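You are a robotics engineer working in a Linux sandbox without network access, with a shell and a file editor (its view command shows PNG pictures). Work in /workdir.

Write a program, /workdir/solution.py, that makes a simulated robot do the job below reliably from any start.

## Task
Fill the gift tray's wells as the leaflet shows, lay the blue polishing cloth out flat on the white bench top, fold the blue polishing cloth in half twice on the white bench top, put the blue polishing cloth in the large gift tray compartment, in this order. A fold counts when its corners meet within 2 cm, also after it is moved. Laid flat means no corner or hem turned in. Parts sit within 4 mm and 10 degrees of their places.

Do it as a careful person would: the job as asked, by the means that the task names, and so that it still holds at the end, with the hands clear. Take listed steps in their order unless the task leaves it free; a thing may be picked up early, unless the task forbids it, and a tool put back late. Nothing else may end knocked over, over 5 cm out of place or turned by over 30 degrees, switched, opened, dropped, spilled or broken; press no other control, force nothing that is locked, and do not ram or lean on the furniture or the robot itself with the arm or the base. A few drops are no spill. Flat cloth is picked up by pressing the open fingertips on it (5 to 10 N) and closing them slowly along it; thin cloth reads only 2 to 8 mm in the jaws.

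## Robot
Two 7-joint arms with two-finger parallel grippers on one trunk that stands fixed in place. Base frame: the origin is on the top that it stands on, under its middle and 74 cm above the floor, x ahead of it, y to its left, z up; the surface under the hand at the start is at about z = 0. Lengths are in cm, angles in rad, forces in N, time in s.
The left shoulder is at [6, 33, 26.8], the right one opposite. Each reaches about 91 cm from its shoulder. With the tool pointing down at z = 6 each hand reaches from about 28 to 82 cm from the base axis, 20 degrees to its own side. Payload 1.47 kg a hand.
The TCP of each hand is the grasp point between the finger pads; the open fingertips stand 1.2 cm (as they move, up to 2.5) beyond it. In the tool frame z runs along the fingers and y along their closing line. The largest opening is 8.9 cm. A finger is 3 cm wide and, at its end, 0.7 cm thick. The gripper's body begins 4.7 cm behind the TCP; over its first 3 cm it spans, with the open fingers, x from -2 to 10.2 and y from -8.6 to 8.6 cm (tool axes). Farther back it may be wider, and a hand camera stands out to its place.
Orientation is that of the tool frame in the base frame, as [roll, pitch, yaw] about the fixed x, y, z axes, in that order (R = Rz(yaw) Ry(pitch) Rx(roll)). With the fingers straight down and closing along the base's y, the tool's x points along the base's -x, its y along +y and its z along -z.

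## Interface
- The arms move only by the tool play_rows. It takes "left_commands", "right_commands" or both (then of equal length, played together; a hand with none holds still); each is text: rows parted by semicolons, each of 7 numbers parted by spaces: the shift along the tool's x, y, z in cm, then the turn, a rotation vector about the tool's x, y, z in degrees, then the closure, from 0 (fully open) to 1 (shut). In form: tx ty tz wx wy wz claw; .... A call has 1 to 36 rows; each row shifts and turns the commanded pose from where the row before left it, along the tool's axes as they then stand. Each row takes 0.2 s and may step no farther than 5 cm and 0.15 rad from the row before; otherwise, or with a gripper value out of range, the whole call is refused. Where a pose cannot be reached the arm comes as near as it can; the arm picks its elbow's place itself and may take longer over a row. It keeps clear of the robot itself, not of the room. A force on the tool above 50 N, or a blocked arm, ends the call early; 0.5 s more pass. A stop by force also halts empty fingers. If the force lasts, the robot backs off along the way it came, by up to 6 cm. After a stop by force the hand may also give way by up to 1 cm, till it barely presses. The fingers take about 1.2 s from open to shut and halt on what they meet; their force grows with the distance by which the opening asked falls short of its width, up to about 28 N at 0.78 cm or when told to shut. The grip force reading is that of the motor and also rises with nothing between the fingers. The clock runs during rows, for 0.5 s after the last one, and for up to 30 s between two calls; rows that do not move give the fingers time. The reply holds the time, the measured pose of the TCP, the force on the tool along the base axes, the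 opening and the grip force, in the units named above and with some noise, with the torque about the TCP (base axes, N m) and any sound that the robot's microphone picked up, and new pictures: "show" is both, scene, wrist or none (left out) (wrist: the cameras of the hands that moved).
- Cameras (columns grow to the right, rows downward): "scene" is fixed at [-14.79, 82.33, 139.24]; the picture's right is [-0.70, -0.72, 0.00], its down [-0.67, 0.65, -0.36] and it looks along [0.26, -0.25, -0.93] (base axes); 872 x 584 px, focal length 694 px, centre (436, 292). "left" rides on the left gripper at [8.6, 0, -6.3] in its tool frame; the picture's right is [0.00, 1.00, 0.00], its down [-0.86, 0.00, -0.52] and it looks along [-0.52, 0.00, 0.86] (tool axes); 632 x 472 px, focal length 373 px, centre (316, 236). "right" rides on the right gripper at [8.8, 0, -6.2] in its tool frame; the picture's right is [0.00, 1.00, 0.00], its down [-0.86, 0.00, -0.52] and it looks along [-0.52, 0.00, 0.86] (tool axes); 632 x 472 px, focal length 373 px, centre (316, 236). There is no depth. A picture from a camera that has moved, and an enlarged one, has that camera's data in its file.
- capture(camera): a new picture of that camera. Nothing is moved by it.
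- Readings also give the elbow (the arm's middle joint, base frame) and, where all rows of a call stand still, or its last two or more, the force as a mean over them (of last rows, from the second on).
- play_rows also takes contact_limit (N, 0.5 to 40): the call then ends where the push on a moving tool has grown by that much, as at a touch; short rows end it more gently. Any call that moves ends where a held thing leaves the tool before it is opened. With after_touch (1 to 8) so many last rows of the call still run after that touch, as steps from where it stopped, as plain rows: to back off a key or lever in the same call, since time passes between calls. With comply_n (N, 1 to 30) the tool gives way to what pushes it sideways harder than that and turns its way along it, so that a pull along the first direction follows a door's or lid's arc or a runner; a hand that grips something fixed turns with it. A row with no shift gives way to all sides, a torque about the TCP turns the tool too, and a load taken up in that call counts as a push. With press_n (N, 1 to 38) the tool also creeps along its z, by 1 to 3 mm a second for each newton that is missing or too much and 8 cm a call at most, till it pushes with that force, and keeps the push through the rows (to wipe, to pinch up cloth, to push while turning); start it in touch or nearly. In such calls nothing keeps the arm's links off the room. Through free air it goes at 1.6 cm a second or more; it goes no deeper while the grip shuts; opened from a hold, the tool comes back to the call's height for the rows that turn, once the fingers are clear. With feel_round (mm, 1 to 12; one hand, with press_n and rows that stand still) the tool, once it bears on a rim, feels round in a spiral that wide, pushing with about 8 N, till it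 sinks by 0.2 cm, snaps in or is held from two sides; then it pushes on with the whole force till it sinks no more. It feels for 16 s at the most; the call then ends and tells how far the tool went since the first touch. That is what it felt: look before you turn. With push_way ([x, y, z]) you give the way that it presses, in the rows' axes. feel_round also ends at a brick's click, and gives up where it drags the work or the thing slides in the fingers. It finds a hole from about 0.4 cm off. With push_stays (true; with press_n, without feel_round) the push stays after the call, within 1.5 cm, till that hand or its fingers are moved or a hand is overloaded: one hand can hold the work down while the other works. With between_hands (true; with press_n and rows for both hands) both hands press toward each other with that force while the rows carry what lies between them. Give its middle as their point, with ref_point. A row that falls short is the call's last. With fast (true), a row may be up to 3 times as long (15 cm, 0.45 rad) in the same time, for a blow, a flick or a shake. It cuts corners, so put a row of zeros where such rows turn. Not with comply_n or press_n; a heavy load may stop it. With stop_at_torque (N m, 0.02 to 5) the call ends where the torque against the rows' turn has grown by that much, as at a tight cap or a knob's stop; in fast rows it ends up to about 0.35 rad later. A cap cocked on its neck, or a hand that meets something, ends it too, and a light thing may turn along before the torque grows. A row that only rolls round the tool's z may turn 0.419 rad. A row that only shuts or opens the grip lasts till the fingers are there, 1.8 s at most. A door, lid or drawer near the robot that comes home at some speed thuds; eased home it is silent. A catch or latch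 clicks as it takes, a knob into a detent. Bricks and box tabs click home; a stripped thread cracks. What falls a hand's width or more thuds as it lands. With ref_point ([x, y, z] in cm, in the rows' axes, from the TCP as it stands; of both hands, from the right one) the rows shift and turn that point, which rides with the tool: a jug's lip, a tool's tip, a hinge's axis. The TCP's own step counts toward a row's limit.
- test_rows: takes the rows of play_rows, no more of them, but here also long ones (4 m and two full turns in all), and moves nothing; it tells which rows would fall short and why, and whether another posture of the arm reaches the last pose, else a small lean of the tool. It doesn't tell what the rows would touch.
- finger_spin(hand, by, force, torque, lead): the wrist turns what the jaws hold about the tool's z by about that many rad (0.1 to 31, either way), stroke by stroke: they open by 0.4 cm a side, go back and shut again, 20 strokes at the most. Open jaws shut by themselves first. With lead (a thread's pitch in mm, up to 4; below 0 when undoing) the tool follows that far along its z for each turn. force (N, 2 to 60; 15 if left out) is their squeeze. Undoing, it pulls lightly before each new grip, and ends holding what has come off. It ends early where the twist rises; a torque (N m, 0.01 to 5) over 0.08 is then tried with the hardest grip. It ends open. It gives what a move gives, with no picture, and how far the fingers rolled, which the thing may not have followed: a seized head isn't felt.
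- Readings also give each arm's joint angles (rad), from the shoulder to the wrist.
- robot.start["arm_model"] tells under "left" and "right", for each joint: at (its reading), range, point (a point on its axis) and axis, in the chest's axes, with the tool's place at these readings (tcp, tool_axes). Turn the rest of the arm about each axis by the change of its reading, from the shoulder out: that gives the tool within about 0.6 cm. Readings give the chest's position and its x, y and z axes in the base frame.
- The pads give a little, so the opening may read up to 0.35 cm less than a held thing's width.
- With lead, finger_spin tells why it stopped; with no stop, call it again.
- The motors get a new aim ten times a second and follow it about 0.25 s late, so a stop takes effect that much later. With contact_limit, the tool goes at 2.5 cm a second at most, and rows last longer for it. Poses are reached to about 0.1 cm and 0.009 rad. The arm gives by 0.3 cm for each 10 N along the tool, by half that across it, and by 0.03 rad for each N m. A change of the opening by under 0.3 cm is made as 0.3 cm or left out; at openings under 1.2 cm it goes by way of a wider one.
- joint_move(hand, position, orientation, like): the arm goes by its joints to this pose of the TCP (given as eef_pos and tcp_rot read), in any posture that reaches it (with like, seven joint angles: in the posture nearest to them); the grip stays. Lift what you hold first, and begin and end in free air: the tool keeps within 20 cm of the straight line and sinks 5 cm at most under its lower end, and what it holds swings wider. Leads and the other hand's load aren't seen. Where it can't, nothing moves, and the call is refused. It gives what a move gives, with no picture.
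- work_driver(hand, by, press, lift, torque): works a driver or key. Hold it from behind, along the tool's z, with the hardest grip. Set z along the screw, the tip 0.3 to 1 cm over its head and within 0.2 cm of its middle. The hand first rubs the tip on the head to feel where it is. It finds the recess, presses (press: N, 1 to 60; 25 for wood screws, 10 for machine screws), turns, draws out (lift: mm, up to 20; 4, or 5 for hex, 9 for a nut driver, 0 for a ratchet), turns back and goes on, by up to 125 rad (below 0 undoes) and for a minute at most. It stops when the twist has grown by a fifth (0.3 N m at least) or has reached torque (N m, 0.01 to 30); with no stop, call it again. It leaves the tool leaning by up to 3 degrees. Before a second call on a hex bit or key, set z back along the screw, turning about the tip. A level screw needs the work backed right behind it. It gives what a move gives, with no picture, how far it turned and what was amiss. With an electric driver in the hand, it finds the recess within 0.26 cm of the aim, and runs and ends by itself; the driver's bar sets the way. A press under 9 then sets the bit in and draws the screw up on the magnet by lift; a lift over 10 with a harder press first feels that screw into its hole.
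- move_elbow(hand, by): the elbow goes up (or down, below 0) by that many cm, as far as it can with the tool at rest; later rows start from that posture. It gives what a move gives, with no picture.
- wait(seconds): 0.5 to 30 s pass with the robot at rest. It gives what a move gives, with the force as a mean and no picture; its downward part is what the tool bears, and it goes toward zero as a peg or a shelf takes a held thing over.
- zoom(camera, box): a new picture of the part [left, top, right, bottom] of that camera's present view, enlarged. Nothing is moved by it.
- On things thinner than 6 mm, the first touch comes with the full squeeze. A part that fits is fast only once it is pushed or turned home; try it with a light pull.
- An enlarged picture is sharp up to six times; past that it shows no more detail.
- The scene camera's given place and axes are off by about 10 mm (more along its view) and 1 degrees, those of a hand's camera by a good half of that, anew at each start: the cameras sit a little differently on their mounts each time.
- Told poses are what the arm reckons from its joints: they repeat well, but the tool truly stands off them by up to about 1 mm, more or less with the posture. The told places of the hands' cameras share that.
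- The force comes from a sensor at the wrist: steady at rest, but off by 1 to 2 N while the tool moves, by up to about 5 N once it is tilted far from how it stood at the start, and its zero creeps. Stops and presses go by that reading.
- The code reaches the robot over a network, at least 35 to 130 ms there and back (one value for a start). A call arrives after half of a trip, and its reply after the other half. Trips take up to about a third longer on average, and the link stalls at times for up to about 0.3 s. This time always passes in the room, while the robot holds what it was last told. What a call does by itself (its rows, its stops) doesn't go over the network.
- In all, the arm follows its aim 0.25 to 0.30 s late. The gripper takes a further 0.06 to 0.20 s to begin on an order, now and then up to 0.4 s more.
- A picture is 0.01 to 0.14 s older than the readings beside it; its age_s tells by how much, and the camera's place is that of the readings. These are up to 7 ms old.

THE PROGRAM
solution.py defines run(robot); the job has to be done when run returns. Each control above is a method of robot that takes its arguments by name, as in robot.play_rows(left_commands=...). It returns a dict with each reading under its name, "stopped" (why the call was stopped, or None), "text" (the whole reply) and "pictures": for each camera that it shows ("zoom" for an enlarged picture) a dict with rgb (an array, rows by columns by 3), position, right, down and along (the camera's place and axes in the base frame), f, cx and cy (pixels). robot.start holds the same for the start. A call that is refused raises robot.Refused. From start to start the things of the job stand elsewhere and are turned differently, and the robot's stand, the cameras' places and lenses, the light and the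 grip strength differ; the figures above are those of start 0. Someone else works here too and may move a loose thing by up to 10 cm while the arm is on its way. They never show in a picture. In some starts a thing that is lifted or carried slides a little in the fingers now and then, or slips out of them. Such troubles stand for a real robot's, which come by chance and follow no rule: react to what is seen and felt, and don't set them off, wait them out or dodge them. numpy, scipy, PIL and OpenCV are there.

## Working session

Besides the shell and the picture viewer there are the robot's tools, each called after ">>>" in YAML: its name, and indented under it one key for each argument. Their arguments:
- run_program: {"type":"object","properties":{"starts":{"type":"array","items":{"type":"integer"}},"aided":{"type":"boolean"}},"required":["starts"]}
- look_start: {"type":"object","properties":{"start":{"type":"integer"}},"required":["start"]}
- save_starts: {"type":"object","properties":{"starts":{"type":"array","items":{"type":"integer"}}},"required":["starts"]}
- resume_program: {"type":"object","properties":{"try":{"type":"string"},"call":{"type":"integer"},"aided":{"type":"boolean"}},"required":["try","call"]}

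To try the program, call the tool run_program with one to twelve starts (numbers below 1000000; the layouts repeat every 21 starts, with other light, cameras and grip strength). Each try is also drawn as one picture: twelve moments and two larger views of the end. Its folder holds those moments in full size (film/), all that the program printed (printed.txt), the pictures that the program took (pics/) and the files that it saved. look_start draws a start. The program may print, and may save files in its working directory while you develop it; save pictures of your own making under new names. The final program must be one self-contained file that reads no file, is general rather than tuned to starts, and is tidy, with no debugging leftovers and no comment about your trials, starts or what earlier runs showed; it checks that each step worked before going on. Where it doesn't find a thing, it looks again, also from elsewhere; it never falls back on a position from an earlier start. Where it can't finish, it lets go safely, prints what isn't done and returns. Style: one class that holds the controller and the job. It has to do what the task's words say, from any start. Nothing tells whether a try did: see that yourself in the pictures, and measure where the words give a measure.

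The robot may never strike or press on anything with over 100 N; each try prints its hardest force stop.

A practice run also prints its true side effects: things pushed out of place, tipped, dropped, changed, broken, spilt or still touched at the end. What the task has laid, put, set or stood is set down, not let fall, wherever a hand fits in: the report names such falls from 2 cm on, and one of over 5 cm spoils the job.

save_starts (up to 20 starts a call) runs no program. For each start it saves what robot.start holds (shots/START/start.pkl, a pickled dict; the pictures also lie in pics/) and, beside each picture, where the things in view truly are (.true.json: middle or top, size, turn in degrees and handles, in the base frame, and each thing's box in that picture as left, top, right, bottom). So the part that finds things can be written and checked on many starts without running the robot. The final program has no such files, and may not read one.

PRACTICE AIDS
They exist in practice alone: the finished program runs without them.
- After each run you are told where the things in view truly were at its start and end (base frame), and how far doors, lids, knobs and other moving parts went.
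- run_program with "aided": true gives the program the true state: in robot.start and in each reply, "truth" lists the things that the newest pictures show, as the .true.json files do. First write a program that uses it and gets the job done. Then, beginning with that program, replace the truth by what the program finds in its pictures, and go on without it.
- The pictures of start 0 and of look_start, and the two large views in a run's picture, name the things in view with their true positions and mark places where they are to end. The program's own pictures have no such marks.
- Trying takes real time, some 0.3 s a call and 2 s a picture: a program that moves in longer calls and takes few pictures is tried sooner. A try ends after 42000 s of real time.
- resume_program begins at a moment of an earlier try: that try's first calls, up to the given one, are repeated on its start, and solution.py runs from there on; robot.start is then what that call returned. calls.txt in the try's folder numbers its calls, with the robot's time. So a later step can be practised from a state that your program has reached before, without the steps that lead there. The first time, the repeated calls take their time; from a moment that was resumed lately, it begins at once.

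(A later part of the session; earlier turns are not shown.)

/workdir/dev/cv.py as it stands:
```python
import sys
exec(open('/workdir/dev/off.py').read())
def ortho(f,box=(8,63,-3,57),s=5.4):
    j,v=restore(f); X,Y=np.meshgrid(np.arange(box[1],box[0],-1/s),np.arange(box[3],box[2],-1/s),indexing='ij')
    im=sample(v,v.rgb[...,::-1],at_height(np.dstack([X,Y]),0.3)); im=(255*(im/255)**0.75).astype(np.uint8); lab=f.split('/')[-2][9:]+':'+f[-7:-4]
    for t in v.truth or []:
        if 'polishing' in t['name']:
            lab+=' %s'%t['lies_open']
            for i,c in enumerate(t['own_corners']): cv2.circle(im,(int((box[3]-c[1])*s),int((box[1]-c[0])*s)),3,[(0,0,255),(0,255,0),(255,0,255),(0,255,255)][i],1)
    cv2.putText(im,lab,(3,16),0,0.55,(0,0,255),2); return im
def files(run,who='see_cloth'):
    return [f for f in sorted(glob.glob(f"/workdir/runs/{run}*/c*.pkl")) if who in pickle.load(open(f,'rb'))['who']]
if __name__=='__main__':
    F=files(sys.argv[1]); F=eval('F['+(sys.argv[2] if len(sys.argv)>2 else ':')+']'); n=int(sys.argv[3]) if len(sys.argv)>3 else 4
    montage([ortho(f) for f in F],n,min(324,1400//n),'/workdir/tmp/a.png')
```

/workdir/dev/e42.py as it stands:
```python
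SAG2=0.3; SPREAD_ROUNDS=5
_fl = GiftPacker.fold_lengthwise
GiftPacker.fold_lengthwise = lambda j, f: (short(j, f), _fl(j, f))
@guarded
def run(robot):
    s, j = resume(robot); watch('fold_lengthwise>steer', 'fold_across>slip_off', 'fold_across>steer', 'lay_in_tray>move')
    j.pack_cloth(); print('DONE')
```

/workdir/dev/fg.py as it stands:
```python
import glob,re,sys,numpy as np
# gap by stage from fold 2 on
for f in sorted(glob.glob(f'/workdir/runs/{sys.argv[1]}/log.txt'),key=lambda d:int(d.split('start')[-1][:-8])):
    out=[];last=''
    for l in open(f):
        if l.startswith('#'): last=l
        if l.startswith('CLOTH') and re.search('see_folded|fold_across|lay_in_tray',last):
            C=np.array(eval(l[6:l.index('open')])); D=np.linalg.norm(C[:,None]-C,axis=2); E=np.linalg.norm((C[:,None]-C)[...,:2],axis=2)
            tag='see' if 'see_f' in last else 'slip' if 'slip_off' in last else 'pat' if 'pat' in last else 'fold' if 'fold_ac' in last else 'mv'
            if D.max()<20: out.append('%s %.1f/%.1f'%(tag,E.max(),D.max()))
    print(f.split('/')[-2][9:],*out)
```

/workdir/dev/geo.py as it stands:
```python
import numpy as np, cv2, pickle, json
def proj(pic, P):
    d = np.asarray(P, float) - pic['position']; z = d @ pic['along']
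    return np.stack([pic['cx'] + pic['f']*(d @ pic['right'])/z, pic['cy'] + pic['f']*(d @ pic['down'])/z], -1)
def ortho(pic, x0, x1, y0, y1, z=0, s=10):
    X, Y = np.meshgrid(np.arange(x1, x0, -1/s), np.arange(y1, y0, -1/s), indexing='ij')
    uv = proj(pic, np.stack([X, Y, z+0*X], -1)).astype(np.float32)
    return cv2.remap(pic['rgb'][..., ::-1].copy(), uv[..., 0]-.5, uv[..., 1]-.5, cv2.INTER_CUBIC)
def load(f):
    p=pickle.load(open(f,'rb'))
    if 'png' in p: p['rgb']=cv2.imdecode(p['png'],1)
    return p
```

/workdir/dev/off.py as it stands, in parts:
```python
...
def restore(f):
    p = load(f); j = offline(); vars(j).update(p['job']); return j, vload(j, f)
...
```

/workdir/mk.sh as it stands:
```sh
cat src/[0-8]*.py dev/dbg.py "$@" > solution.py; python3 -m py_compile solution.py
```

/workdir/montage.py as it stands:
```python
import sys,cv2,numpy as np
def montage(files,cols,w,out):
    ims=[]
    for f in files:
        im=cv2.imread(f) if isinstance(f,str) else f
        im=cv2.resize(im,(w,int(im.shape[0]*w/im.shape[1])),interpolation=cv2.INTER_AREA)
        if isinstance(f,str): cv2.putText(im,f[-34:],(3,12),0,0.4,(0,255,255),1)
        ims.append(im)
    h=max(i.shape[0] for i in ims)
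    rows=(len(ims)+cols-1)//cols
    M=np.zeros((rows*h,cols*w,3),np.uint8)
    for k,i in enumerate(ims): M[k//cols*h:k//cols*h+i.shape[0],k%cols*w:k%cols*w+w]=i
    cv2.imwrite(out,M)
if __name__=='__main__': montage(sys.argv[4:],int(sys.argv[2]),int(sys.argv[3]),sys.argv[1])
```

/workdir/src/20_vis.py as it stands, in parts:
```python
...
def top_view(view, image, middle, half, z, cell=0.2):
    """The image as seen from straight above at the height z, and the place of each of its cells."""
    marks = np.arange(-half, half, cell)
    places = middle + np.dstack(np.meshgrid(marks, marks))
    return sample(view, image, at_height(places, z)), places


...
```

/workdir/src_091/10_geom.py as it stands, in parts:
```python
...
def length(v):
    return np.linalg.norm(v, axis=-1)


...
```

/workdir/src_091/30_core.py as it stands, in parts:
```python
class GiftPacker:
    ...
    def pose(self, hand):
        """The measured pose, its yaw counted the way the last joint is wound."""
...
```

```bash
cd /workdir; cat src/50_parts.py; cat dev/su.py; cat dev/ed.py; cat l.sh
```

```text
    # ------------------------------------------------------------------ filling the wells

    def look_from(self, hand, poses, opening=OPEN):
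        """Views from those of the poses that are free."""
        for pose in poses:
            if self.margin({hand: [pose, pose]}) > 0.5:
                self.travel(hand, pose, opening)
                yield self.look(hand)

    def best_way(self, hand, ways, width, ignore=(), costs=0.0, least=-0.3):
        """Of several ways, one that has room and needs little turning of the wrist."""
        margins = np.array([self.margin({hand: way}, width, ignore) for way in ways])
        turns = np.array([abs(way[0][3] - self.pose(hand)[3]) + 10 * length(way[0][4:]) for way in ways])
        best = np.argmax(np.minimum(margins, 1.2) - turns / 800 - costs - 99 * (margins < least))
        if margins[best] < least:
            raise RuntimeError(f"no room for the {hand} hand")
        return ways[best]

    def survey(self, nudge=(0.0, 0.0), opening=OPEN):
        """Look over the bench, and find the leaflet, the tray and the cloth."""
        poses = [shifted(np.array(pose, float), nudge) for pose in SURVEY_POSES]
        views = list(self.look_from(LEFT, poses, opening))
        leaflet, tray = find_leaflet(views), find_tray(views)
        self.leaflet = self.leaflet if leaflet is None else leaflet
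        if tray is not None and (self.tray is None or length((tray - self.tray) * [1, 1, 0.2]) > 1.5):
            self.tray = tray
        self.clutter["cloth"] = max((heap_cylinders(view, view.blue > 0.15, 6.5) for view in views), key=len)
        return views

    def find_bearings(self):
        """Learn where everything stands, and how the left camera sits."""
        self.go_home(RIGHT)
        view = self.look(RIGHT)
        self.clutter["laundry"] = heap_cylinders(view, view.yellow > 0.2, 12.0)
        for nudge in NUDGES:
            views = self.survey(nudge)
            if self.tray is None or self.leaflet is None:
                continue
            wells = self.on_tray([9.6, 0.0])
            sides = [pose_at(wells + 1.5 * toward(yaw), z, yaw) for yaw, z in [(0, 10), (-90, 13), (-250, 13), (-180, 10)]]
            views += self.look_from(LEFT, sides)
            if self.calibrate(views):
                for view in views:
                    self.take_stock(view)
                return
        raise RuntimeError("the tray and its leaflet weren't found")

    def seek(self, kind):
        """A loose part of this kind; where none is known, look for it anew, from other places each time."""
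        for nudge in [None, *NUDGES]:
            if nudge is not None:
                views = self.survey(nudge)
                self.loose = []
                for view in views:
                    self.take_stock(view)
            for part in self.loose:
                if part.kind == kind:
                    return part
        raise RuntimeError(f"no upright {kind} was found")

    def yaws_for(self, xy, turn):
        """The yaws at which the left hand can take a round part, or a square one with this heading."""
        yaws = np.arange(0, 360, 15) if turn is None else turn + np.arange(0, 360, 90)
        return [self.unwound(LEFT, pose_at(xy, 0, yaw))[3] for yaw in yaws]

    def way_onto(self, part, opening):
        """From where the camera sees the part well, down to the grasp; askew only where there is no other room."""
        shape = PARTS[part.kind]

        def way(yaw, beyond, lean, last):
            return [tip_pose(part.xy + ahead * toward(yaw), part.floor + GRASP_HEIGHT + up, yaw, np.multiply(share, lean), shape.width)
                    for ahead, up, share in [(beyond, CARRY_LIFT, 1), (0, CARRY_LIFT, 1), (0, 1.5, max(last, 0.7)), (0, 0, last)]]

        yaws, outward = self.yaws_for(part.xy, part.turn), unit(part.xy - SHOULDER[LEFT][:2])
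        square = [way(yaw, beyond, lean, 0) for yaw in yaws
                  for beyond, lean in [(2, (0, 0)), (0, (0, -8)), (0, (-12, 5)), (0, (-25, 5))]]
        if part.turn is not None:
            yaws = yaws + self.yaws_for(part.xy, part.turn - 18) + self.yaws_for(part.xy, part.turn + 18)
        askew = [way(yaw, 0, lean, 0.7) for yaw in yaws for lean in (16 * outward, -16 * outward)]
        costs = np.repeat([0.0, 1.1], [len(square), len(askew)])
        return self.best_way(LEFT, square + askew, opening, ["tray"] * (part.floor > 0), costs)

    def held_place(self, view, hold):
        """How far ahead of the fingers' middle the held part is, by its near edge; None if that isn't seen."""
        pose, shape, capped = self.pose(LEFT), PARTS[hold.kind], hold.kind == "phial"
        z, radius = (shape.rest if capped else shape.profile)[0]
        ahead = np.arange(-1.0, 1.0, 0.01)
        strip = pose[:2] + turned(np.dstack(np.meshgrid(ahead - radius, np.linspace(-0.2, 0.2, 9))), pose[3])
        colour, level = part_colour(view, hold.kind)
        shade = sample(view, np.clip(colour / level, 0.5, 1.2), at_height(strip, pose[2] - hold.drop + z)).mean(0)
        rise = np.convolve(np.gradient(shade), np.bartlett(21), "same") * (-1 if capped else 1)
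        first = np.argmax(rise > 0.6 * rise.max())
        return ahead[rise[:first + 25].argmax()] if rise.max() > 0.15 else None

    def approach(self, kind, opening):
        """Go above a part of this kind and see it from there. Gives the part and the way down, if it is still there."""
        known = self.seek(kind)
        self.loose = [part for part in self.loose if part is not known]
        way = np.array(self.way_onto(known, opening))
        self.travel(LEFT, way[0], opening)
        for part in self.take_stock(self.look(LEFT)):
            turn = wrap(part.turn - known.turn, 90) if part.kind == kind == "brooch" else 0.0
            if part.kind == kind and length(part.xy - known.xy) < 0.6 and abs(turn) < 6:
                return part, way[1:] + pose_at(part.xy - known.xy, 0, turn)
        return None, None

    def pick_up(self, kind):
        """Grip a part of this kind and lift it. Gives how it is held, or None if that didn't work."""
        width = PARTS[kind].width
        part, way = self.approach(kind, width + 1.5)
        if part is None:
            return None
        self.move(LEFT, way[0])
        if not self.play({LEFT: self.steps(way, 0.5, 4)}, contact_limit=4):
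            self.move(LEFT, way[-1])
            self.grip(LEFT, width - 0.9, 3)
            view, pose = self.look(LEFT), self.pose(LEFT)
            hold = SimpleNamespace(kind=kind, drop=pose[2] - part.floor, ahead=(part.xy - pose[:2]) @ toward(pose[3]),
                                   turn=None if part.turn is None else pose[3] - wrap(part.turn - self.tray[2], 90))
            hold.seen = self.held_place(view, hold)
            hold.square = (length(pose[4:]) < 2 and self.width(LEFT) < width + 0.1
                           and hold.seen is not None and abs(hold.seen - hold.ahead) < 0.6)
            if self.width(LEFT) > width - 0.5:
                self.loose = [other for other in self.loose if other is not part]
                self.load[LEFT] = [[7, *(width / 2 - 0.5) * toward(angle), hold.drop - 0.5, 0.5] for angle in range(0, 360, 60)]
                if not self.play({LEFT: self.steps(way[::-1], 1.5, 5)}):
                    return hold
        self.load[LEFT] = []
        self.grip(LEFT, width + 1.5)
        self.move(LEFT, way[0], step=1.5)
        return None

    def carry(self, goal):
        """Travel with a part in the left hand. Tells whether it is still there."""
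        width = self.width(LEFT)
        stopped = self.play({LEFT: self.steps([self.pose(LEFT), *self.route(LEFT, goal, width)], 3.0)})
        return not stopped and self.width(LEFT) > width - 0.4

    def lower(self, hand, z, force, step=0.2):
        """Go down to the height z. Tells whether the hand touched something on the way."""
        pose = self.pose(hand)
        return self.play({hand: self.steps([pose, raised(pose, z)], step)}, contact_limit=force)

    def let_go(self, hold):
        self.load[LEFT] = []
        self.grip(LEFT, PARTS[hold.kind].width + 0.5)
        self.move(LEFT, raised(self.pose(LEFT), max(self.pose(LEFT)[2], hold.drop + CARRY_LIFT + 0.5)), step=1.5)

    def set_aside(self, hold):
        """Stand a badly held part in the empty compartment, to take it anew from there."""
        place = self.on_tray(COMPARTMENT + [2.0, 0.0])
        if self.carry(self.unwound(LEFT, pose_at(place, hold.drop + CARRY_LIFT, self.pose(LEFT)[3]))):
            self.lower(LEFT, hold.drop + TRAY_FLOOR - 0.2, 3, 0.3)

    def insert(self, well, hold):
        """Lower the held part into its well, feeling for the opening if it meets the rim."""
        yaw, seat = self.pose(LEFT)[3], hold.drop + TRAY_FLOOR
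        if hold.turn is not None:
            yaw += wrap(self.tray[2] - yaw, 90)
        for miss in [(0, 0), *(0.13 * toward(np.array([0, 180, 60, 240, 120, 300])))]:
            over = pose_at(self.on_tray(well.xy) + turned(np.subtract(miss, [hold.ahead, 0]), yaw), hold.drop + FOAM_TOP + 0.4, yaw)
            self.move(LEFT, raised(over, max(over[2], self.pose(LEFT)[2])), over, step=1.2)
            self.move(LEFT, over)
            self.lower(LEFT, seat - 0.3, 2.5, 0.12)
            if self.pose(LEFT)[2] < seat + 0.6:
                if self.pose(LEFT)[2] > seat + 0.15:
                    self.lower(LEFT, seat - 0.1, 5, 0.1)
                return True
            self.move(LEFT, over)
        self.move(LEFT, raised(over, hold.drop + CARRY_LIFT))
        return False

    def has_slid(self, view, hold):
        place = self.held_place(view, hold)
        return place is None or abs(place - hold.seen) > 0.2

    def deliver(self, well, hold):
        """Carry the held part to its well and seat it, or else set it down safely."""
        for _ in range(3 if hold.square else 0):
            xy = self.on_tray(well.xy)
            yaws = self.yaws_for(xy, None if hold.turn is None else self.tray[2])
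            ways = [[pose_at(xy + ahead * toward(yaw), hold.drop + up, yaw)
                     for ahead, up in [(2.5, CARRY_LIFT), (0, CARRY_LIFT), (0, TRAY_FLOOR)]] for yaw in yaws]
            twists = 0 if hold.turn is None else abs(wrap(np.array(yaws) - hold.turn))
            lookout = self.best_way(LEFT, ways, self.width(LEFT) + 0.6, ["tray"], twists / 300)[0]
            if not self.carry(lookout):
                break
            view = self.look(LEFT)
            if self.track_tray(view, well):
                if not self.has_slid(view, hold) and self.insert(well, hold):
                    self.let_go(hold)
                    self.move(LEFT, raised(lookout, 11.0))
                    return
                break
            self.survey(opening=None)
        if self.width(LEFT) > PARTS[hold.kind].width - 0.6:
            self.set_aside(hold)
        self.let_go(hold)

    def fill_wells(self):
        for index, well in enumerate(WELLS):
            for _ in range(8):
                self.go_home(LEFT)
                hold = self.pick_up(well.kind)
                if hold:
                    self.deliver(well, hold)
                    self.take_stock(self.look(LEFT))
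                if index in self.filled:
                    break
            else:
                raise RuntimeError(f"the {well.kind} couldn't be seated")
import glob,re,sys
for f in sorted(glob.glob(f'/workdir/runs/{sys.argv[1]}/log.txt'),key=lambda d:int(d.split('start')[-1][:-8])):
    out=['== '+f.split('/')[-2][9:]]; n=0; last=''; 
    for l in open(f):
        if l.startswith('#'):
            n=l.split()[0]
            for k,t in (('draw_out','OPEN'),('lay_again','LAY')):
                if k in l and t not in out[-1:]: out.append(t)
            last=l
        if l.startswith('FRAME') and 'see_folded' not in last:
            a=float(l.split()[2]); v=lambda k:[float(x) for x in re.search(k+r' \[([^\]]*)\]',l)[1].split()] if k in l else []
            if a>0.8: out.append('[%s %.2f m%.1f k%s s%s]'%(n,a,min(v('sides')),l.split('skew ')[1].split()[0],l.split('stray ')[1].split()[0]))
            else: out.append('[%s %.2f]'%(n,a))
        if l.startswith('SMOOTH'): out.append('%s:%s'%tuple(l.split()[1:]))
        if l.startswith('UNCURL'): out.append('U')
        if l.startswith('CORNER'): w=l.split(); out.append('%s(%.1f,%s%s)'%({'45':'FL','-45':'FR','135':'NL','-135':'NR'}.get(w[1],w[1]),float(w[3]),w[5],'|%s %s,%s'%(w[6],w[8],w[12]) if len(w)>6 else ''))
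        if 'fold_' in l and l.startswith('#') and 'FOLD' not in out: out.append('FOLD')
        if '!!' in l and 'OOR' not in l and '!! stopped in row' not in l: out.append('<'+l.strip()[3:].replace('run>','').replace('work>','').replace('RAISE ','').replace('no room for the','NR').replace('>best_way','').replace('spread_cloth>','').replace('; the commanded pose is now the measured one','')[:80]+'>')
    s=' '.join(out)
    if 'FOLD' in s: a,b=s.split('FOLD'); s=a+'FOLD'+re.sub(r' \[#\d+ 0\.(4[89]|5[0-3]|2[4-7])\]','',b)
    print(s)
def ed(p, *pairs):
    p='/workdir/src/'+p+'.py'; s=open(p).read()
    for a,b in zip(pairs[::2],pairs[1::2]):
        assert s.count(a)==1, (p,a,s.count(a))
        s=s.replace(a,b)
    open(p,'w').write(s)
R=runs/${2:-x}; [ -d $R ] || R=$(ls -dr runs/${2:-}*/ | head -1); grep -E "${1:-.}" $R/log.txt | sed -E 's/ z=[^ ]* F=/ F=/; s/M=.* w=/w=/; s/ \[[0-9]+s t=[0-9]+\]//; s/[a-z_>]*>([a-z_]+>[a-z_]+ )/\1/; /^#/s/([0-9]\.[0-9])[0-9]([] ])/\1\2/g; s/,g=.*//' | tr -s ' ' | cut -c1-170
```

```bash
cd /workdir; sh mk.sh dev/state.py dev/e42.py; ls runs | tail -5; nproc; free -g
```

```text
091_start48
091_start49
091_start50
092_start29
093_start29
2
               total        used        free      shared  buff/cache   available
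Mem:               3           0           3           0           0           3
Swap:              0           0           0
```

>>> resume_program:
  try: "081_start29"
  call: 260
  aided: true

```text
start 29: the program ran to its end; ended at 1425 s after 439 calls; force stops 0; side effects: none; picture: runs/094_start29/film.png
truly, at the start (base frame, cm): gift tray middle [14.2, 80.5, 1.1], turned -94.0 degrees; napkin ring middle [25.6, 55.0, 1.4], turned -91.0 degrees; thimble middle [38.7, 29.5, 1.4], turned -56.0 degrees; napkin ring middle [37.0, 64.6, 1.4], turned -52.0 degrees; pill pot middle [31.5, 32.2, 1.6], turned -99.0 degrees; polish phial middle [35.2, 48.3, 2.6], turned -126.0 degrees; brooch mount middle [14.2, 96.0, 1.3], turned -99.0 degrees; blue polishing cloth middle [19.5, 44.7, 1.6], its own corners [[13.6, 49.4, 0.1], [9.6, 43.4, 1.0], [29.2, 41.0, 0.1], [22.7, 53.4, 0.1]], 26% lying open; large gift tray compartment top [7.9, 80.9, 0.4], turned -94.0 degrees
truly, at the end (base frame, cm): gift tray middle [14.2, 80.5, 1.1], turned -94.0 degrees; napkin ring middle [21.3, 86.4, 1.9], turned -105.0 degrees; thimble middle [20.8, 79.9, 1.9], turned -70.0 degrees; napkin ring middle [20.3, 73.7, 1.9], turned -67.0 degrees; pill pot middle [27.3, 85.8, 2.1], turned -130.0 degrees; polish phial middle [26.9, 79.4, 3.1], turned -126.0 degrees; brooch mount middle [26.4, 73.1, 1.8], turned -95.0 degrees; blue polishing cloth middle [33.9, 24.9, 0.1], its own corners [[17.1, 16.2, 0.1], [29.1, 43.2, 0.1], [52.9, 32.7, 0.8], [41.5, 6.1, 0.7]], 95% lying open; white bench top top [29.6, 19.2, 0.0], turned -90.0 degrees; large gift tray compartment top [8.0, 80.9, 0.4], turned -94.0 degrees; yellow t-shirt middle [19.9, -7.1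, 3.2], its own corners (two of the hem, then the upper outer ends) [[12.0, -7.5, 0.1], [19.2, -6.7, 0.1], [24.8, -16.9, 0.1], [14.4, 0.6, 0.1]], the middle of its top edge [28.3, -9.3, 0.5], 20% lying open; leaflet middle [51.9, 72.7, 13.3], turned -87.0 degrees
FAIL RuntimeError("the cloth couldn't be laid flat")
```

```bash
cd /workdir; python3 dev/su.py '094_*'; grep -c . runs/094_start29/log.txt; tail -3 runs/094_start29/log.txt | cut -c1-200; grep -E '^#' runs/094_start29/log.txt | grep -E '\[[0-9]+s' | tail -1 | cut -c1-80
```

```text
== 29 [#4 0.90 m25.1 k2.1 s1.3] 0:2.0 0:2.5 0:2.8 0:3.6 0:2.4 [#41 1.02 m28.3 k0.7 s0.6] FL(0.9,1.1|c1 1.0,1.7) U FL(0.4,1.2|c1 0.4,1.4) FR(0.1,0.3|c0 0.1,0.5) [#76 1.02 m28.8 k0.4 s0.6] NL(0.2,-0.0|c2 0.1,0.1) NR(0.6,1.6|c3 0.4,0.6) LAY [#121 0.99 m27.2 k0.3 s1.1] FL(0.3,0.5|c2 0.3,0.7) FR(0.5,0.5|c3 0.4,0.8) [#146 0.98 m27.2 k0.3 s1.1] NL(0.9,0.0|c1 2.3,0.1) NR(0.1,1.8|c0 0.7,0.1) LAY [#191 1.02 m28.6 k0.4 s1.1] FL(1.2,1.2|c1 2.0,2.1) U FL(0.1,0.3|c1 0.4,1.2) FR(-0.3,1.0|c0 -0.3,1.3) [#226 1.02 m28.3 k0.0 s0.9] NL(0.2,0.0|c2 0.2,0.1) NR(0.5,1.7|c3 0.3,0.6) LAY [#271 0.97 m27.4 k0.6 s0.4] 0:1.1 0:1.1 0:1.2 0:1.2 [#300 0.97 m27.3 k0.7 s0.5] FL(0.2,0.5|c2 0.2,0.8) FR(0.5,0.6|c3 0.5,0.7) -45:0.5 FR(0.5,0.5|c3 0.5,0.7) [#333 0.97 m27.3 k0.7 s0.4] NL(0.0,0.1|c1 1.0,0.4) NR(0.1,1.8|c0 0.7,0.1) LAY [#378 1.00 m27.4 k0.9 s1.2] FL(0.6,0.8|c1 1.2,1.6) 45:0.6 <NEAR SILL 0.17 left rpen>_smooth>stroke_out>stroke> FL(1.0,1.0|c1 1.3,1.6) <NR left hand finish_off>sharpen>__enter__>hand_at> [#402 1.01 m27.3 k0.9 s1.0] NL(0.3,0.1|c2 0.2,0.1) NR(0.6,1.6|c3 0.5,0.6) LAY <the cloth couldn't be laid flat <module>>pack_cloth>spread_cloth>
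536
    raise RuntimeError("the cloth couldn't be laid flat")
<run_path>.RuntimeError: the cloth couldn't be laid flat

#439 [1120s t=1425] lay_edge>lift_off>steer r [  39.69    7.91    6.5  -159.01  
```

```bash
cd /workdir; sh l.sh 'see_corner|CORNER' 094 | grep -B6 'CORNER -135' | head -32; cat dev/cp.py; cat dev/off.py
```

```text
#84 cap left spread_cloth>finish_off>lies_low>_seec>see_corner>look
CORNER 135 lack 0.17 h -0.0 c2 in 0.1 lat 0.0 z 0.1
#89 along_diagonal>steer r [ 20.1 20.0 4.0 -71.3 0.1 -0.0] F=[-0.7 0.2 -0.5] w=7.49
#91 cap right spread_cloth>finish_off>lies_low>_seec>see_corner>look
#92 along_diagonal>steer r [ 17.6 19.1 3.9 -71.3 0.0 0.0] F=[-0.7 -0.1 -0.5] w=7.49
#94 cap right spread_cloth>finish_off>lies_low>_seec>see_corner>look
CORNER -135 lack 0.57 h 1.6 c3 in 0.4 lat 1.1 z 0.6
--
#154 cap left spread_cloth>finish_off>lies_low>_seec>see_corner>look
CORNER 135 lack 0.93 h 0.0 c1 in 2.3 lat -0.2 z 0.1
#159 along_diagonal>steer r [ 18.9 19.4 4.0 -70.2 0.1 -0.0] F=[-1.2 -0.1 -0.6] w=7.52
#161 cap right spread_cloth>finish_off>lies_low>_seec>see_corner>look
#162 along_diagonal>steer r [ 16.6 18.4 3.9 -67.8 5.2 -1.9] F=[-1.1 0.1 0. ] w=7.52
#164 cap right spread_cloth>finish_off>lies_low>_seec>see_corner>look
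CORNER -135 lack 0.12 h 1.8 c0 in 0.7 lat -0.3 z 0.1
--
#234 cap left spread_cloth>finish_off>lies_low>_seec>see_corner>look
CORNER 135 lack 0.24 h 0.0 c2 in 0.2 lat 0.1 z 0.1
#239 along_diagonal>steer r [ 20.7 19.4 4. -68.2 -0.0 -0.1] F=[-0.3 -0.3 -0.4] w=7.56
#241 cap right spread_cloth>finish_off>lies_low>_seec>see_corner>look
#242 along_diagonal>steer r [ 18.2 18.4 4.0 -67.7 -0.4 0.1] F=[-0.7 -0.1 -0.2] w=7.56
#244 cap right spread_cloth>finish_off>lies_low>_seec>see_corner>look
CORNER -135 lack 0.52 h 1.7 c3 in 0.3 lat 1.0 z 0.6
--
#341 cap left spread_cloth>finish_off>lies_low>_seec>see_corner>look
CORNER 135 lack 0.03 h 0.1 c1 in 1.0 lat 1.2 z 0.4
#346 along_diagonal>steer r [ 18.4 18.3 3.9 -69.3 -0.0 0.2] F=[-0.4 -0.6 -1.1] w=7.49
#348 cap right spread_cloth>finish_off>lies_low>_seec>see_corner>look
#349 along_diagonal>steer r [ 16.0 17.3 4. -70.3 -1.8 -5.3] F=[-0.7 -0.2 -1.1] w=7.49
#351 cap right spread_cloth>finish_off>lies_low>_seec>see_corner>look
CORNER -135 lack 0.11 h 1.8 c0 in 0.7 lat 0.0 z 0.1
--
import sys
exec(open('/workdir/dev/cv.py').read().split("if __name__")[0])
# ortho views: RUN cols width start:call,call ...
ims=[]
for a in sys.argv[4:]:
    s,cs=a.split(':')
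    for c in cs.split(','):
        f=[f for f in sorted(glob.glob(f'/workdir/runs/{sys.argv[1]}_start{s}/c*.pkl')) if int(f.split('/c')[-1][:-4])<=int(c)][-1]
        im=ortho(f,(10,60,0,50),6); T=[t for t in pickle.load(open(f,'rb'))['truth'] or [] if 'polishing' in t['name']]
        if T: cv2.putText(im,'z '+' '.join(k+'%.1f'%q[2] for k,q in zip('rgmy',T[0]['own_corners'])),(3,294),0,0.55,(0,0,255),2)
        ims.append(im)
montage(ims,int(sys.argv[2]),int(sys.argv[3]),'/workdir/tmp/a.png')
import glob, pickle, sys
src=''.join(open(f).read() for f in sorted(glob.glob('/workdir/src/[0-8]*.py')))
exec(compile(src,'src','exec'))
np.set_printoptions(precision=2, suppress=True, linewidth=200)
P = lambda *a: np.array((list(a)+[0, 0])[:6], float)
def offline(n=1):
    return GiftPacker(SimpleNamespace(start=pickle.load(open(f'/workdir/shots/{n}/start.pkl','rb'))))
sys.path[:0]=['/workdir/dev','/workdir']
from geo import load
from montage import montage
def vload(j, f):
    p = load(f); j.now.update(p['st']); v = j.view_of(p['cam'], p); v.truth = p['truth']; v.rgb = p['rgb']; v.file = f; v.p = p; return v
KIND = {'brooch mount':'brooch','polish phial':'phial','pill pot':'pot','thimble':'thimble','napkin ring':'ring'}
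def restore(f):
    p = load(f); j = offline(); vars(j).update(p['job']); return j, vload(j, f)
def why(j, v, kind, floor=0.0):
    for px in outlines(v, *part_colour(v, kind), convex=kind!="phial"):
        flat = to_level(v, px, 2.2+floor); f = robust_fit(lambda x: part_errors(v, PARTS[kind], px, x, floor), flat.mean(0))
        print(v.file[-8:], kind, px.mean(0), f.x, 'area %.2f' % (area(flat)/PARTS[kind].width**2), stands_out(v, kind, px), 'err', np.percentile(abs(f.fun), [50, 75]), 'room %.1f' % j.room_distance(np.linspace([*flat.mean(0), 2.2+floor], v.origin, 30)).min())
def show(v, kind, c, floor=0.0, size=110):
    q0 = np.round(to_pixels(v, np.r_[c, floor+2.0])); k = 330/size
    im = cv2.resize(cv2.getRectSubPix(v.rgb[..., ::-1].copy(), (size, size), tuple(q0-.5)), None, fx=k, fy=k, interpolation=cv2.INTER_CUBIC); im = (255*(im/255.)**0.7).astype(np.uint8)
    for px in outlines(v, *part_colour(v, kind), convex=kind!="phial"):
        for q in px: cv2.circle(im, tuple(((q-q0+size/2)*k).astype(int)), 1, (0, 255, 0))
    for z, r in PARTS[kind].profile:
        for q in to_pixels(v, at_height(c+r*toward(np.arange(0, 360, 8.)), floor+z)): cv2.circle(im, tuple(((q-q0+size/2)*k).astype(int)), 0, (255, 255, 0))
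    return im
```

```bash
cd /workdir; cat > tmp/g1.py <<'E'
exec(open('/workdir/dev/off.py').read())
ims=[]
for c in (81,84,91,94,161,164,348,351):
    f=f'/workdir/runs/094_start29/c{c:03d}.pkl'
    j,v=restore(f); h=v.p['cam']
    T=[t for t in v.truth if 'polishing' in t['name']][0]; C=np.array(T['own_corners'])
    i=length(C[:,:2]-j.pose(h)[:2]).argmin()
    im,pl=top_view(v, v.rgb[...,::-1]*(0.5+0.5*v.clear[...,None]), C[i,:2], 6, 0.0, 0.04)
    im=np.uint8(np.clip(im,0,255)).copy(); cv2.circle(im,(150,150),2,(0,0,255),-1); ims.append(im[::-1].copy())
    print(c,h,v.origin,j.pose(h),C[i], j.mount[h])
montage(ims,4,1200,'/workdir/tmp/a.png')
E
python3 tmp/g1.py
```

```text
81 left [39.31 44.64 10.28] [  31.18   41.93    4.03 -161.44   -0.03    0.09] [30.3 45.1  0.1] [ 0.1  -0.51  0.32  0.44 -0.06  0.07 -0.2 ]
84 left [38.46 47.12 10.25] [  30.36   44.4     4.01 -161.44   -0.03    0.09] [30.3 45.1  0.1] [ 0.1  -0.51  0.32  0.44 -0.06  0.07 -0.2 ]
91 right [17.35 28.08 10.39] [ 20.15  20.01   4.03 -71.31   0.09   0.03] [17.3 19.2  0.6] [0. 0. 0. 0. 0. 0. 0.]
94 right [14.88 27.25 10.29] [ 17.69  19.17   3.95 -71.31   0.09   0.03] [17.3 19.2  0.6] [0. 0. 0. 0. 0. 0. 0.]
161 right [16.05 27.43 10.42] [ 18.99  19.4    4.07 -70.28   0.11  -0.02] [17.1 17.5  0.1] [0. 0. 0. 0. 0. 0. 0.]
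164 right [13.9  26.1  10.84] [ 16.61  18.44   3.97 -67.85   5.22  -1.96] [17.1 17.5  0.1] [0. 0. 0. 0. 0. 0. 0.]
348 right [15.39 26.34 10.23] [ 18.5   18.3    3.94 -69.42   0.03   0.19] [16.6 16.7  0.1] [0. 0. 0. 0. 0. 0. 0.]
351 right [12.8  24.72 10.92] [ 16.    17.31   3.99 -70.35  -1.82  -5.21] [16.6 16.7  0.1] [0. 0. 0. 0. 0. 0. 0.]
```

View /workdir/tmp/a.png

```text
read_image /workdir/tmp/a.png failed: ret.returncode=1, ret.stderr=b'convert: the picture is 4800x2400 pixels; each side may be at most 4096\n'
```

```bash
cd /workdir; sed -i 's/montage(ims,4,1200/montage(ims,4,260/' tmp/g1.py; python3 tmp/g1.py >/dev/null
```

```text
(no output)
```

View /workdir/tmp/a.png

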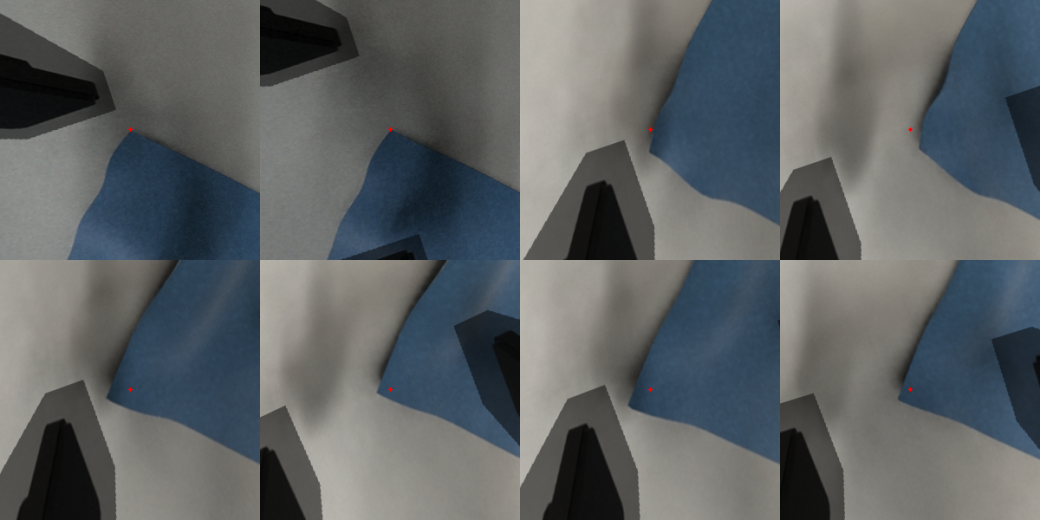

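```bash
cd /workdir; python3 dev/fg.py '091_*'; python3 dev/fg.py '09[23]_*'; python3 dev/fg.py '08*_*' | tail -40; python3 - <<'E'
import glob,pickle,numpy as np
np.set_printoptions(precision=2, suppress=True)
for d in sorted(glob.glob('/workdir/runs/091_start*')):
    f=sorted(glob.glob(d+'/c1*.pkl'))[0]
    print(d[-2:], pickle.load(open(f,'rb'))['job']['mount']['left'])
E
```

```text
39 fold 1.3/2.3 slip 1.4/1.9 see 1.8/1.9 see 1.8/1.9 see 1.8/1.9 mv 1.8/1.9 mv 2.2/2.2 mv 1.9/2.0 mv 1.4/1.6 pat 1.4/1.5 pat 1.4/1.5 pat 1.6/1.7 see 1.6/1.7
40 fold 2.7/2.8 slip 2.7/2.8 see 2.8/2.9 see 2.8/2.9 mv 2.8/2.9 mv 3.3/3.3 mv 3.4/3.4 mv 2.5/2.6 pat 2.5/2.6 pat 2.5/2.6 pat 2.5/2.6 see 2.5/2.6
41 fold 1.6/1.7 slip 2.1/2.1 see 2.2/2.2 see 2.2/2.2 mv 2.2/2.2 mv 3.1/4.5 mv 3.1/4.5 mv 3.7/3.7 pat 3.6/3.6 pat 3.5/3.5 pat 3.4/3.4 see 3.4/3.4
42 fold 2.5/3.4 slip 2.5/2.7 see 1.9/1.9 see 1.9/2.0 mv 1.9/2.0 mv 3.9/4.0 mv 3.7/3.7 mv 2.0/2.0 pat 2.1/2.1 pat 2.1/2.1 pat 1.8/1.8 see 1.8/1.8
43 fold 0.9/1.9 slip 0.7/0.7 see 0.5/0.5 see 0.5/0.5 mv 0.5/0.5 mv 2.1/2.1 mv 2.6/2.7 mv 1.4/1.5 pat 1.4/1.4 pat 1.4/1.4 pat 1.4/1.4 see 1.4/1.4
44 fold 2.0/3.0 slip 2.1/2.5 see 2.1/2.2 see 2.2/2.3 mv 2.2/2.3 mv 4.4/4.5 mv 4.2/4.4 mv 2.6/3.0 pat 2.5/2.9 pat 2.5/2.7 pat 2.5/2.5 see 2.5/2.5
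45
46 fold 2.3/2.8 slip 2.3/2.6 see 2.1/2.2 see 2.0/2.1 mv 2.0/2.1 mv 2.4/2.4 mv 2.4/2.4 mv 1.4/1.5 pat 1.3/1.5 pat 1.4/1.5 pat 1.4/1.4 see 1.4/1.4
47 fold 1.8/2.1 slip 1.7/2.1 see 1.9/2.0 see 2.0/2.1 mv 2.0/2.1 mv 3.8/3.8 mv 4.0/4.0 mv 2.6/3.3 pat 2.5/3.3 pat 2.4/3.2 pat 2.8/2.9 see 2.8/2.9
48 fold 0.8/1.9 slip 0.8/0.9 see 0.7/0.7 see 0.7/0.7 see 0.7/0.7 see 0.7/0.7 see 0.7/0.7
49
50 fold 1.5/1.8 slip 1.6/1.6 see 1.1/1.1 see 1.1/1.1 mv 1.1/1.1 mv 2.1/2.2 mv 2.0/2.2 mv 0.9/0.9 pat 0.9/0.9 pat 0.9/0.9 pat 0.7/0.8 see 0.7/0.8
29
29 fold 5.5/6.8 slip 5.1/5.2 see 5.1/5.1 see 5.1/5.1 mv 5.1/5.1 mv 4.2/4.6 mv 4.3/4.7 mv 5.1/5.1 pat 5.1/5.1 pat 5.1/5.1 pat 5.1/5.1 see 5.1/5.1
2
22
25
27
29
29
29 fold 4.4/4.9 slip 4.6/5.0 see 5.4/5.4 see 5.3/5.3 mv 5.3/5.3 mv 3.1/5.6 mv 3.4/5.7 mv 4.2/4.2 pat 4.2/4.2 pat 4.4/4.4 pat 4.5/4.5 see 4.5/4.5
29
29
29
29
29
29
31
33
34
36
37
38
39 [-0.5  -0.13 -0.05 -0.19 -0.19 -0.71  0.31]
40 [-0.55 -0.64 -0.77  0.19 -0.06 -0.27 -0.02]
41 [ 0.47 -0.43  1.11  0.2  -0.06 -0.1   0.5 ]
42 [ 0.21 -0.18  0.48 -0.22 -0.18  0.33 -0.84]
43 [-0.22 -0.21 -0.45  0.63  0.85  0.02  0.36]
44 [ 0.38 -0.06  0.06 -0.02 -0.12 -0.02  0.08]
45 [-0.74 -0.42  0.42  0.4  -0.6  -0.23 -0.85]
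46 [-0.48 -0.1   0.18  0.39 -0.25 -0.54  0.07]
47 [-0.46  0.01 -1.02  0.15  0.04 -0.09 -0.19]
48 [ 0.29  0.1  -0.48 -0.03  0.25 -0.48  0.63]
49 [ 0.29 -0.12  0.4  -0.34 -0.   -0.08 -0.14]
50 [-0.39  0.02  0.77  0.39  0.31  0.31  0.15]
```

```bash
cd /workdir; for r in 093_start29 $(ls runs | grep '^08._start29' | tr '\n' ' ') $(ls runs | grep 091_); do if grep -q '^SHORT' runs/$r/log.txt; then echo $r; grep -A60 '^SHORT' runs/$r/log.txt | grep -E '^(SHORT|CLOTH)' | head -4 | cut -c1-120 | sed -n '1,3p'; fi; done; cat dev/st.py; grep -n "stand_back\|see_cloth" runs/094_start29/log.txt | sed -n 1,3p | cut -c1-100; sh l.sh '^#(9[5-9]|10[0-9]) ' 094; sed -n '355,362p' runs/094_start29/calls.txt | cut -c1-100
```

```text
093_start29
SHORT c1 0.7 z1.0 | c0 0.1 z1.0 | c3 0.8 z1.4 | c2 -0.1 z0.1
CLOTH [[38.3, 7.4, 0.9], [49.9, 33.4, 0.4], [39.2, 39.4, 0.1], [26.5, 13.3, 0.6]] open 0.47 top 11.1
CLOTH [[34.2, 9.4, 0.9], [45.4, 35.0, 0.9], [41.7, 39.6, 0.6], [35.0, 10.9, 0.1]] open 0.47 top 3.1
085_start29
SHORT c1 1.8 z2.5 | c0 0.1 z1.5 | c3 0.3 z0.7 | c2 -0.0 z0.1
CLOTH [[38.0, 7.4, 1.5], [49.0, 32.7, 2.6], [40.1, 39.5, 0.1], [27.3, 13.7, 0.6]] open 0.42 top 11.2
CLOTH [[32.4, 10.3, 2.5], [43.8, 35.5, 2.1], [44.7, 37.8, 0.7], [34.9, 11.0, 0.7]] open 0.46 top 3.0
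091_start39
SHORT c3 0.9 z1.3 | c0 0.0 z1.2 | c1 -0.0 z0.1 | c2 0.3 z0.2
CLOTH [[39.2, 7.1, 1.0], [26.5, 13.3, 0.1], [38.5, 38.7, 0.1], [48.9, 33.5, 1.0]] open 0.46 top 11.1
CLOTH [[32.9, 10.0, 2.7], [34.3, 11.1, 1.8], [45.3, 35.6, 0.6], [44.6, 34.8, 1.7]] open 0.47 top 3.2
091_start40
SHORT c3 0.8 z2.0 | c0 -0.2 z1.6 | c1 0.2 z0.3 | c2 0.1 z0.1
CLOTH [[38.0, 7.3, 1.4], [26.4, 13.3, 0.3], [38.7, 39.0, 0.1], [49.7, 33.3, 1.2]] open 0.45 top 11.5
CLOTH [[32.9, 9.5, 2.1], [34.4, 9.7, 0.1], [45.8, 35.6, 0.9], [44.9, 34.5, 2.2]] open 0.47 top 3.0
091_start41
SHORT c0 0.5 z0.6 | c1 0.7 z1.5 | c2 -0.2 z0.1 | c3 -0.2 z0.1
CLOTH [[49.4, 33.9, 0.5], [38.5, 7.9, 1.4], [25.9, 12.0, 0.1], [38.0, 38.5, 0.1]] open 0.46 top 11.2
CLOTH [[45.4, 35.3, 1.2], [33.7, 10.0, 1.6], [32.4, 9.0, 0.6], [45.5, 34.7, 0.9]] open 0.48 top 3.0
091_start42
SHORT c3 1.9 z0.1 | c0 0.3 z1.4 | c1 0.3 z1.6 | c2 0.1 z0.1
CLOTH [[38.5, 7.3, 1.1], [26.1, 13.1, 0.9], [38.1, 38.8, 0.1], [48.5, 32.8, 0.1]] open 0.46 top 11.1
CLOTH [[33.5, 9.8, 1.7], [33.9, 9.4, 0.5], [45.8, 35.3, 0.3], [43.9, 34.4, 0.3]] open 0.47 top 3.1
091_start43
SHORT c3 -0.0 z0.1 | c2 0.0 z0.1 | c1 0.1 z0.1 | c0 -0.3 z0.1
CLOTH [[38.2, 39.7, 0.1], [26.7, 13.2, 0.1], [38.7, 8.0, 0.1], [50.0, 33.7, 0.1]] open 0.46 top 11.2
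CLOTH [[45.8, 36.4, 0.7], [34.0, 10.1, 1.1], [34.3, 9.7, 1.4], [45.8, 35.5, 0.3]] open 0.47 top 3.0
091_start44
SHORT c3 0.1 z0.1 | c0 -0.1 z1.0 | c1 -0.2 z0.8 | c2 0.2 z0.1
CLOTH [[38.6, 7.5, 0.1], [27.0, 13.4, 0.6], [39.0, 39.5, 0.1], [49.3, 33.2, 0.1]] open 0.44 top 11.1
CLOTH [[34.0, 9.3, 0.8], [33.7, 11.7, 0.1], [45.9, 36.2, 0.2], [45.3, 34.9, 0.2]] open 0.47 top 3.2
091_start46
SHORT c3 0.1 z0.8 | c0 0.1 z1.2 | c1 0.2 z0.6 | c2 0.3 z0.1
CLOTH [[38.4, 7.3, 0.2], [26.6, 13.5, 0.6], [38.9, 39.2, 0.1], [49.2, 33.9, 0.6]] open 0.45 top 11.3
CLOTH [[33.7, 9.5, 1.7], [34.2, 10.4, 0.7], [45.5, 36.2, 0.6], [45.6, 35.3, 0.9]] open 0.47 top 3.1
091_start47
SHORT c0 0.2 z0.8 | c1 1.6 z1.3 | c2 0.4 z1.2 | c3 0.7 z0.7
CLOTH [[50.8, 33.3, 0.7], [38.1, 9.1, 1.0], [26.9, 13.4, 1.4], [38.5, 38.3, 0.5]] open 0.46 top 11.4
CLOTH [[45.8, 35.1, 0.7], [33.6, 11.4, 1.5], [33.8, 9.7, 0.1], [44.7, 35.3, 1.0]] open 0.47 top 3.1
091_start48
SHORT c2 0.1 z0.8 | c3 1.3 z2.5 | c0 0.1 z1.0 | c1 -0.0 z0.1
CLOTH [[26.6, 13.0, 0.3], [39.4, 38.3, 0.1], [49.7, 34.0, 0.9], [38.2, 8.6, 2.3]] open 0.43 top 11.4
CLOTH [[34.1, 9.4, 0.1], [45.2, 35.3, 0.9], [45.6, 35.5, 1.5], [33.8, 10.8, 2.6]] open 0.47 top 3.2
091_start49
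SHORT c3 0.1 z0.5 | c0 0.3 z1.1 | c1 0.2 z0.5 | c2 0.5 z0.1
CLOTH [[38.5, 8.7, 0.9], [26.8, 14.4, 0.1], [41.1, 39.1, 0.1], [44.7, 34.1, 0.1]] open 0.38 top 10.7
CLOTH [[34.8, 10.6, 1.2], [34.4, 10.6, 0.3], [42.3, 38.1, 0.1], [41.4, 34.8, 0.6]] open 0.44 top 3.8
091_start50
SHORT c0 0.3 z0.2 | c1 0.7 z1.7 | c2 -0.0 z0.1 | c3 0.1 z0.1
CLOTH [[49.7, 33.0, 0.1], [37.5, 8.5, 1.6], [26.9, 12.5, 0.1], [38.6, 38.5, 0.1]] open 0.43 top 11.4
CLOTH [[45.4, 34.7, 2.0], [33.9, 10.5, 1.8], [33.9, 9.4, 0.5], [45.0, 34.7, 1.7]] open 0.47 top 3.1
import sys,glob,pickle
p=pickle.load(open(sorted(glob.glob(f'/workdir/runs/{sys.argv[1]}/c*.pkl'))[-1],'rb'))['job']
open('/workdir/dev/state.py','w').write('STATE = _pk.loads(%r)\n'%pickle.dumps({k:p[k] for k in ('mount','white','tray','leaflet','clutter','filled')})+'''def resume(robot):
    s, j = begin(robot); vars(j).update(STATE); j.clutter.pop('cloth', None); return s, j
''')
2:#3 cap left pack_cloth>spread_cloth>see_cloth>look_from>look
47:#40 cap left spread_cloth>finish_off>smooth_hems>see_cloth>look_from>look
84:#75 cap left pack_cloth>spread_cloth>finish_off>see_cloth>look_from>look
#95 hand_at>steer r [ 33.1 24.7 7.5 -71.3 -3.8 -17.9] F=[-0.9 0.3 -0.3] w=1.32
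#96 travel>move r [ 26.8 -3.9 26.0 -120.0 -0.1 0.1 ] F=[-0.6 0. -0.4] w=1.32
#97 travel>move l [ 32.0 21.9 44.0 -113.8 -9.0 -18.7] F=[-0.3 -0.9 0.2] w=8.88
#99 cap left pack_cloth>spread_cloth>see_cloth>look_from>look
#100 travel>move l [ 31.9 58.0 24.0 -134.9 0.1 0.2] F=[-0.2 -0.8 0.3] w=8.88
#101 travel>move l [ 30.5 43.8 6.7 -159.6 -0.0 -0.4] F=[ 0.1 -0.4 0.3] w=4.55
#102 travel>move r [ 18.7 19.2 6.8 -71.3 9. -5.2] F=[-0.7 -0.4 -0.3] w=4.65
#103 bite>touch_down l [ 30.5 43.8 3.2 -158.9 0.0 -0.1] F=[ 0.2 -0.8 0.5] w=4.55
#103 bite>touch_down r [ 18.3 19.3 3.2 -70.9 -0.0 0.1] F=[-1.1 -0.3 -0.2] w=4.65
#104 bite>touch_down l [ 30.5 43.7 2.4 -158.9 -0.0 -0.1] F=[ 0. -0.5 1.2] w=4.55
#104 bite>touch_down r [ 18.3 19.4 2.4 -71.4 0.2 -0.1] F=[-0.9 -0.2 0.8] w=4.65
#105 bite>pinch l [ 31.4 41.7 2.5 -159.0 -0.1 -0.1] F=[-1.3 1. 7.6] w=0.17
#105 bite>pinch r [ 20.4 20.3 2.5 -71.3 0.0 -0.5] F=[-3. -0.6 8.8] w=0.2
#106 hang>steer l [ 24.5 41.7 30.8 -113.9 12.4 27.6] F=[ 0.1 -0.2 0. ] w=0.17
#106 hang>steer r [ 15.6 21.1 30.5 -113.9 -11.9 -26.8] F=[-0.7 -0.1 -0.4] w=0.23
#107 lay_by_hem>hang l [ 25.5 44.0 30.8 -113.9 12.4 27.6] F=[-0.4 -0.9 0. ] w=0.17
#107 lay_by_hem>hang r [ 14.6 18.9 30.6 -113.9 -12.0 -26.9] F=[-0.8 0.5 0. ] w=0.23
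#108 lay_by_hem>steer l [ 49.3 31.1 4.6 -69.1 -0.1 0.1] F=[ 0. -0.5 0.3] w=0.17
#108 lay_by_hem>steer r [ 39.8 10.1 4.4 -158.9 -0.1 -0.2] F=[-0.8 -0.1 -0.5] w=0.23
#109 lay_by_hem>lay_edge l [ 49.3 31.1 4.6 -69.3 -0.1 0.0] F=[ 0.1 -0.5 0.2] w=3.96
#109 lay_by_hem>lay_edge r [ 39.8 10.1 4.4 -158.9 -0.1 -0.2] F=[-0.9 -0.1 -0.3] w=4.03
355 696.5 s play_rows
356 698.9 s play_rows
357 701.5 s play_rows
358 702.7 s wait
359 702.8 s capture
360 705.5 s play_rows
361 707.3 s play_rows
362 709.6 s play_rows
```

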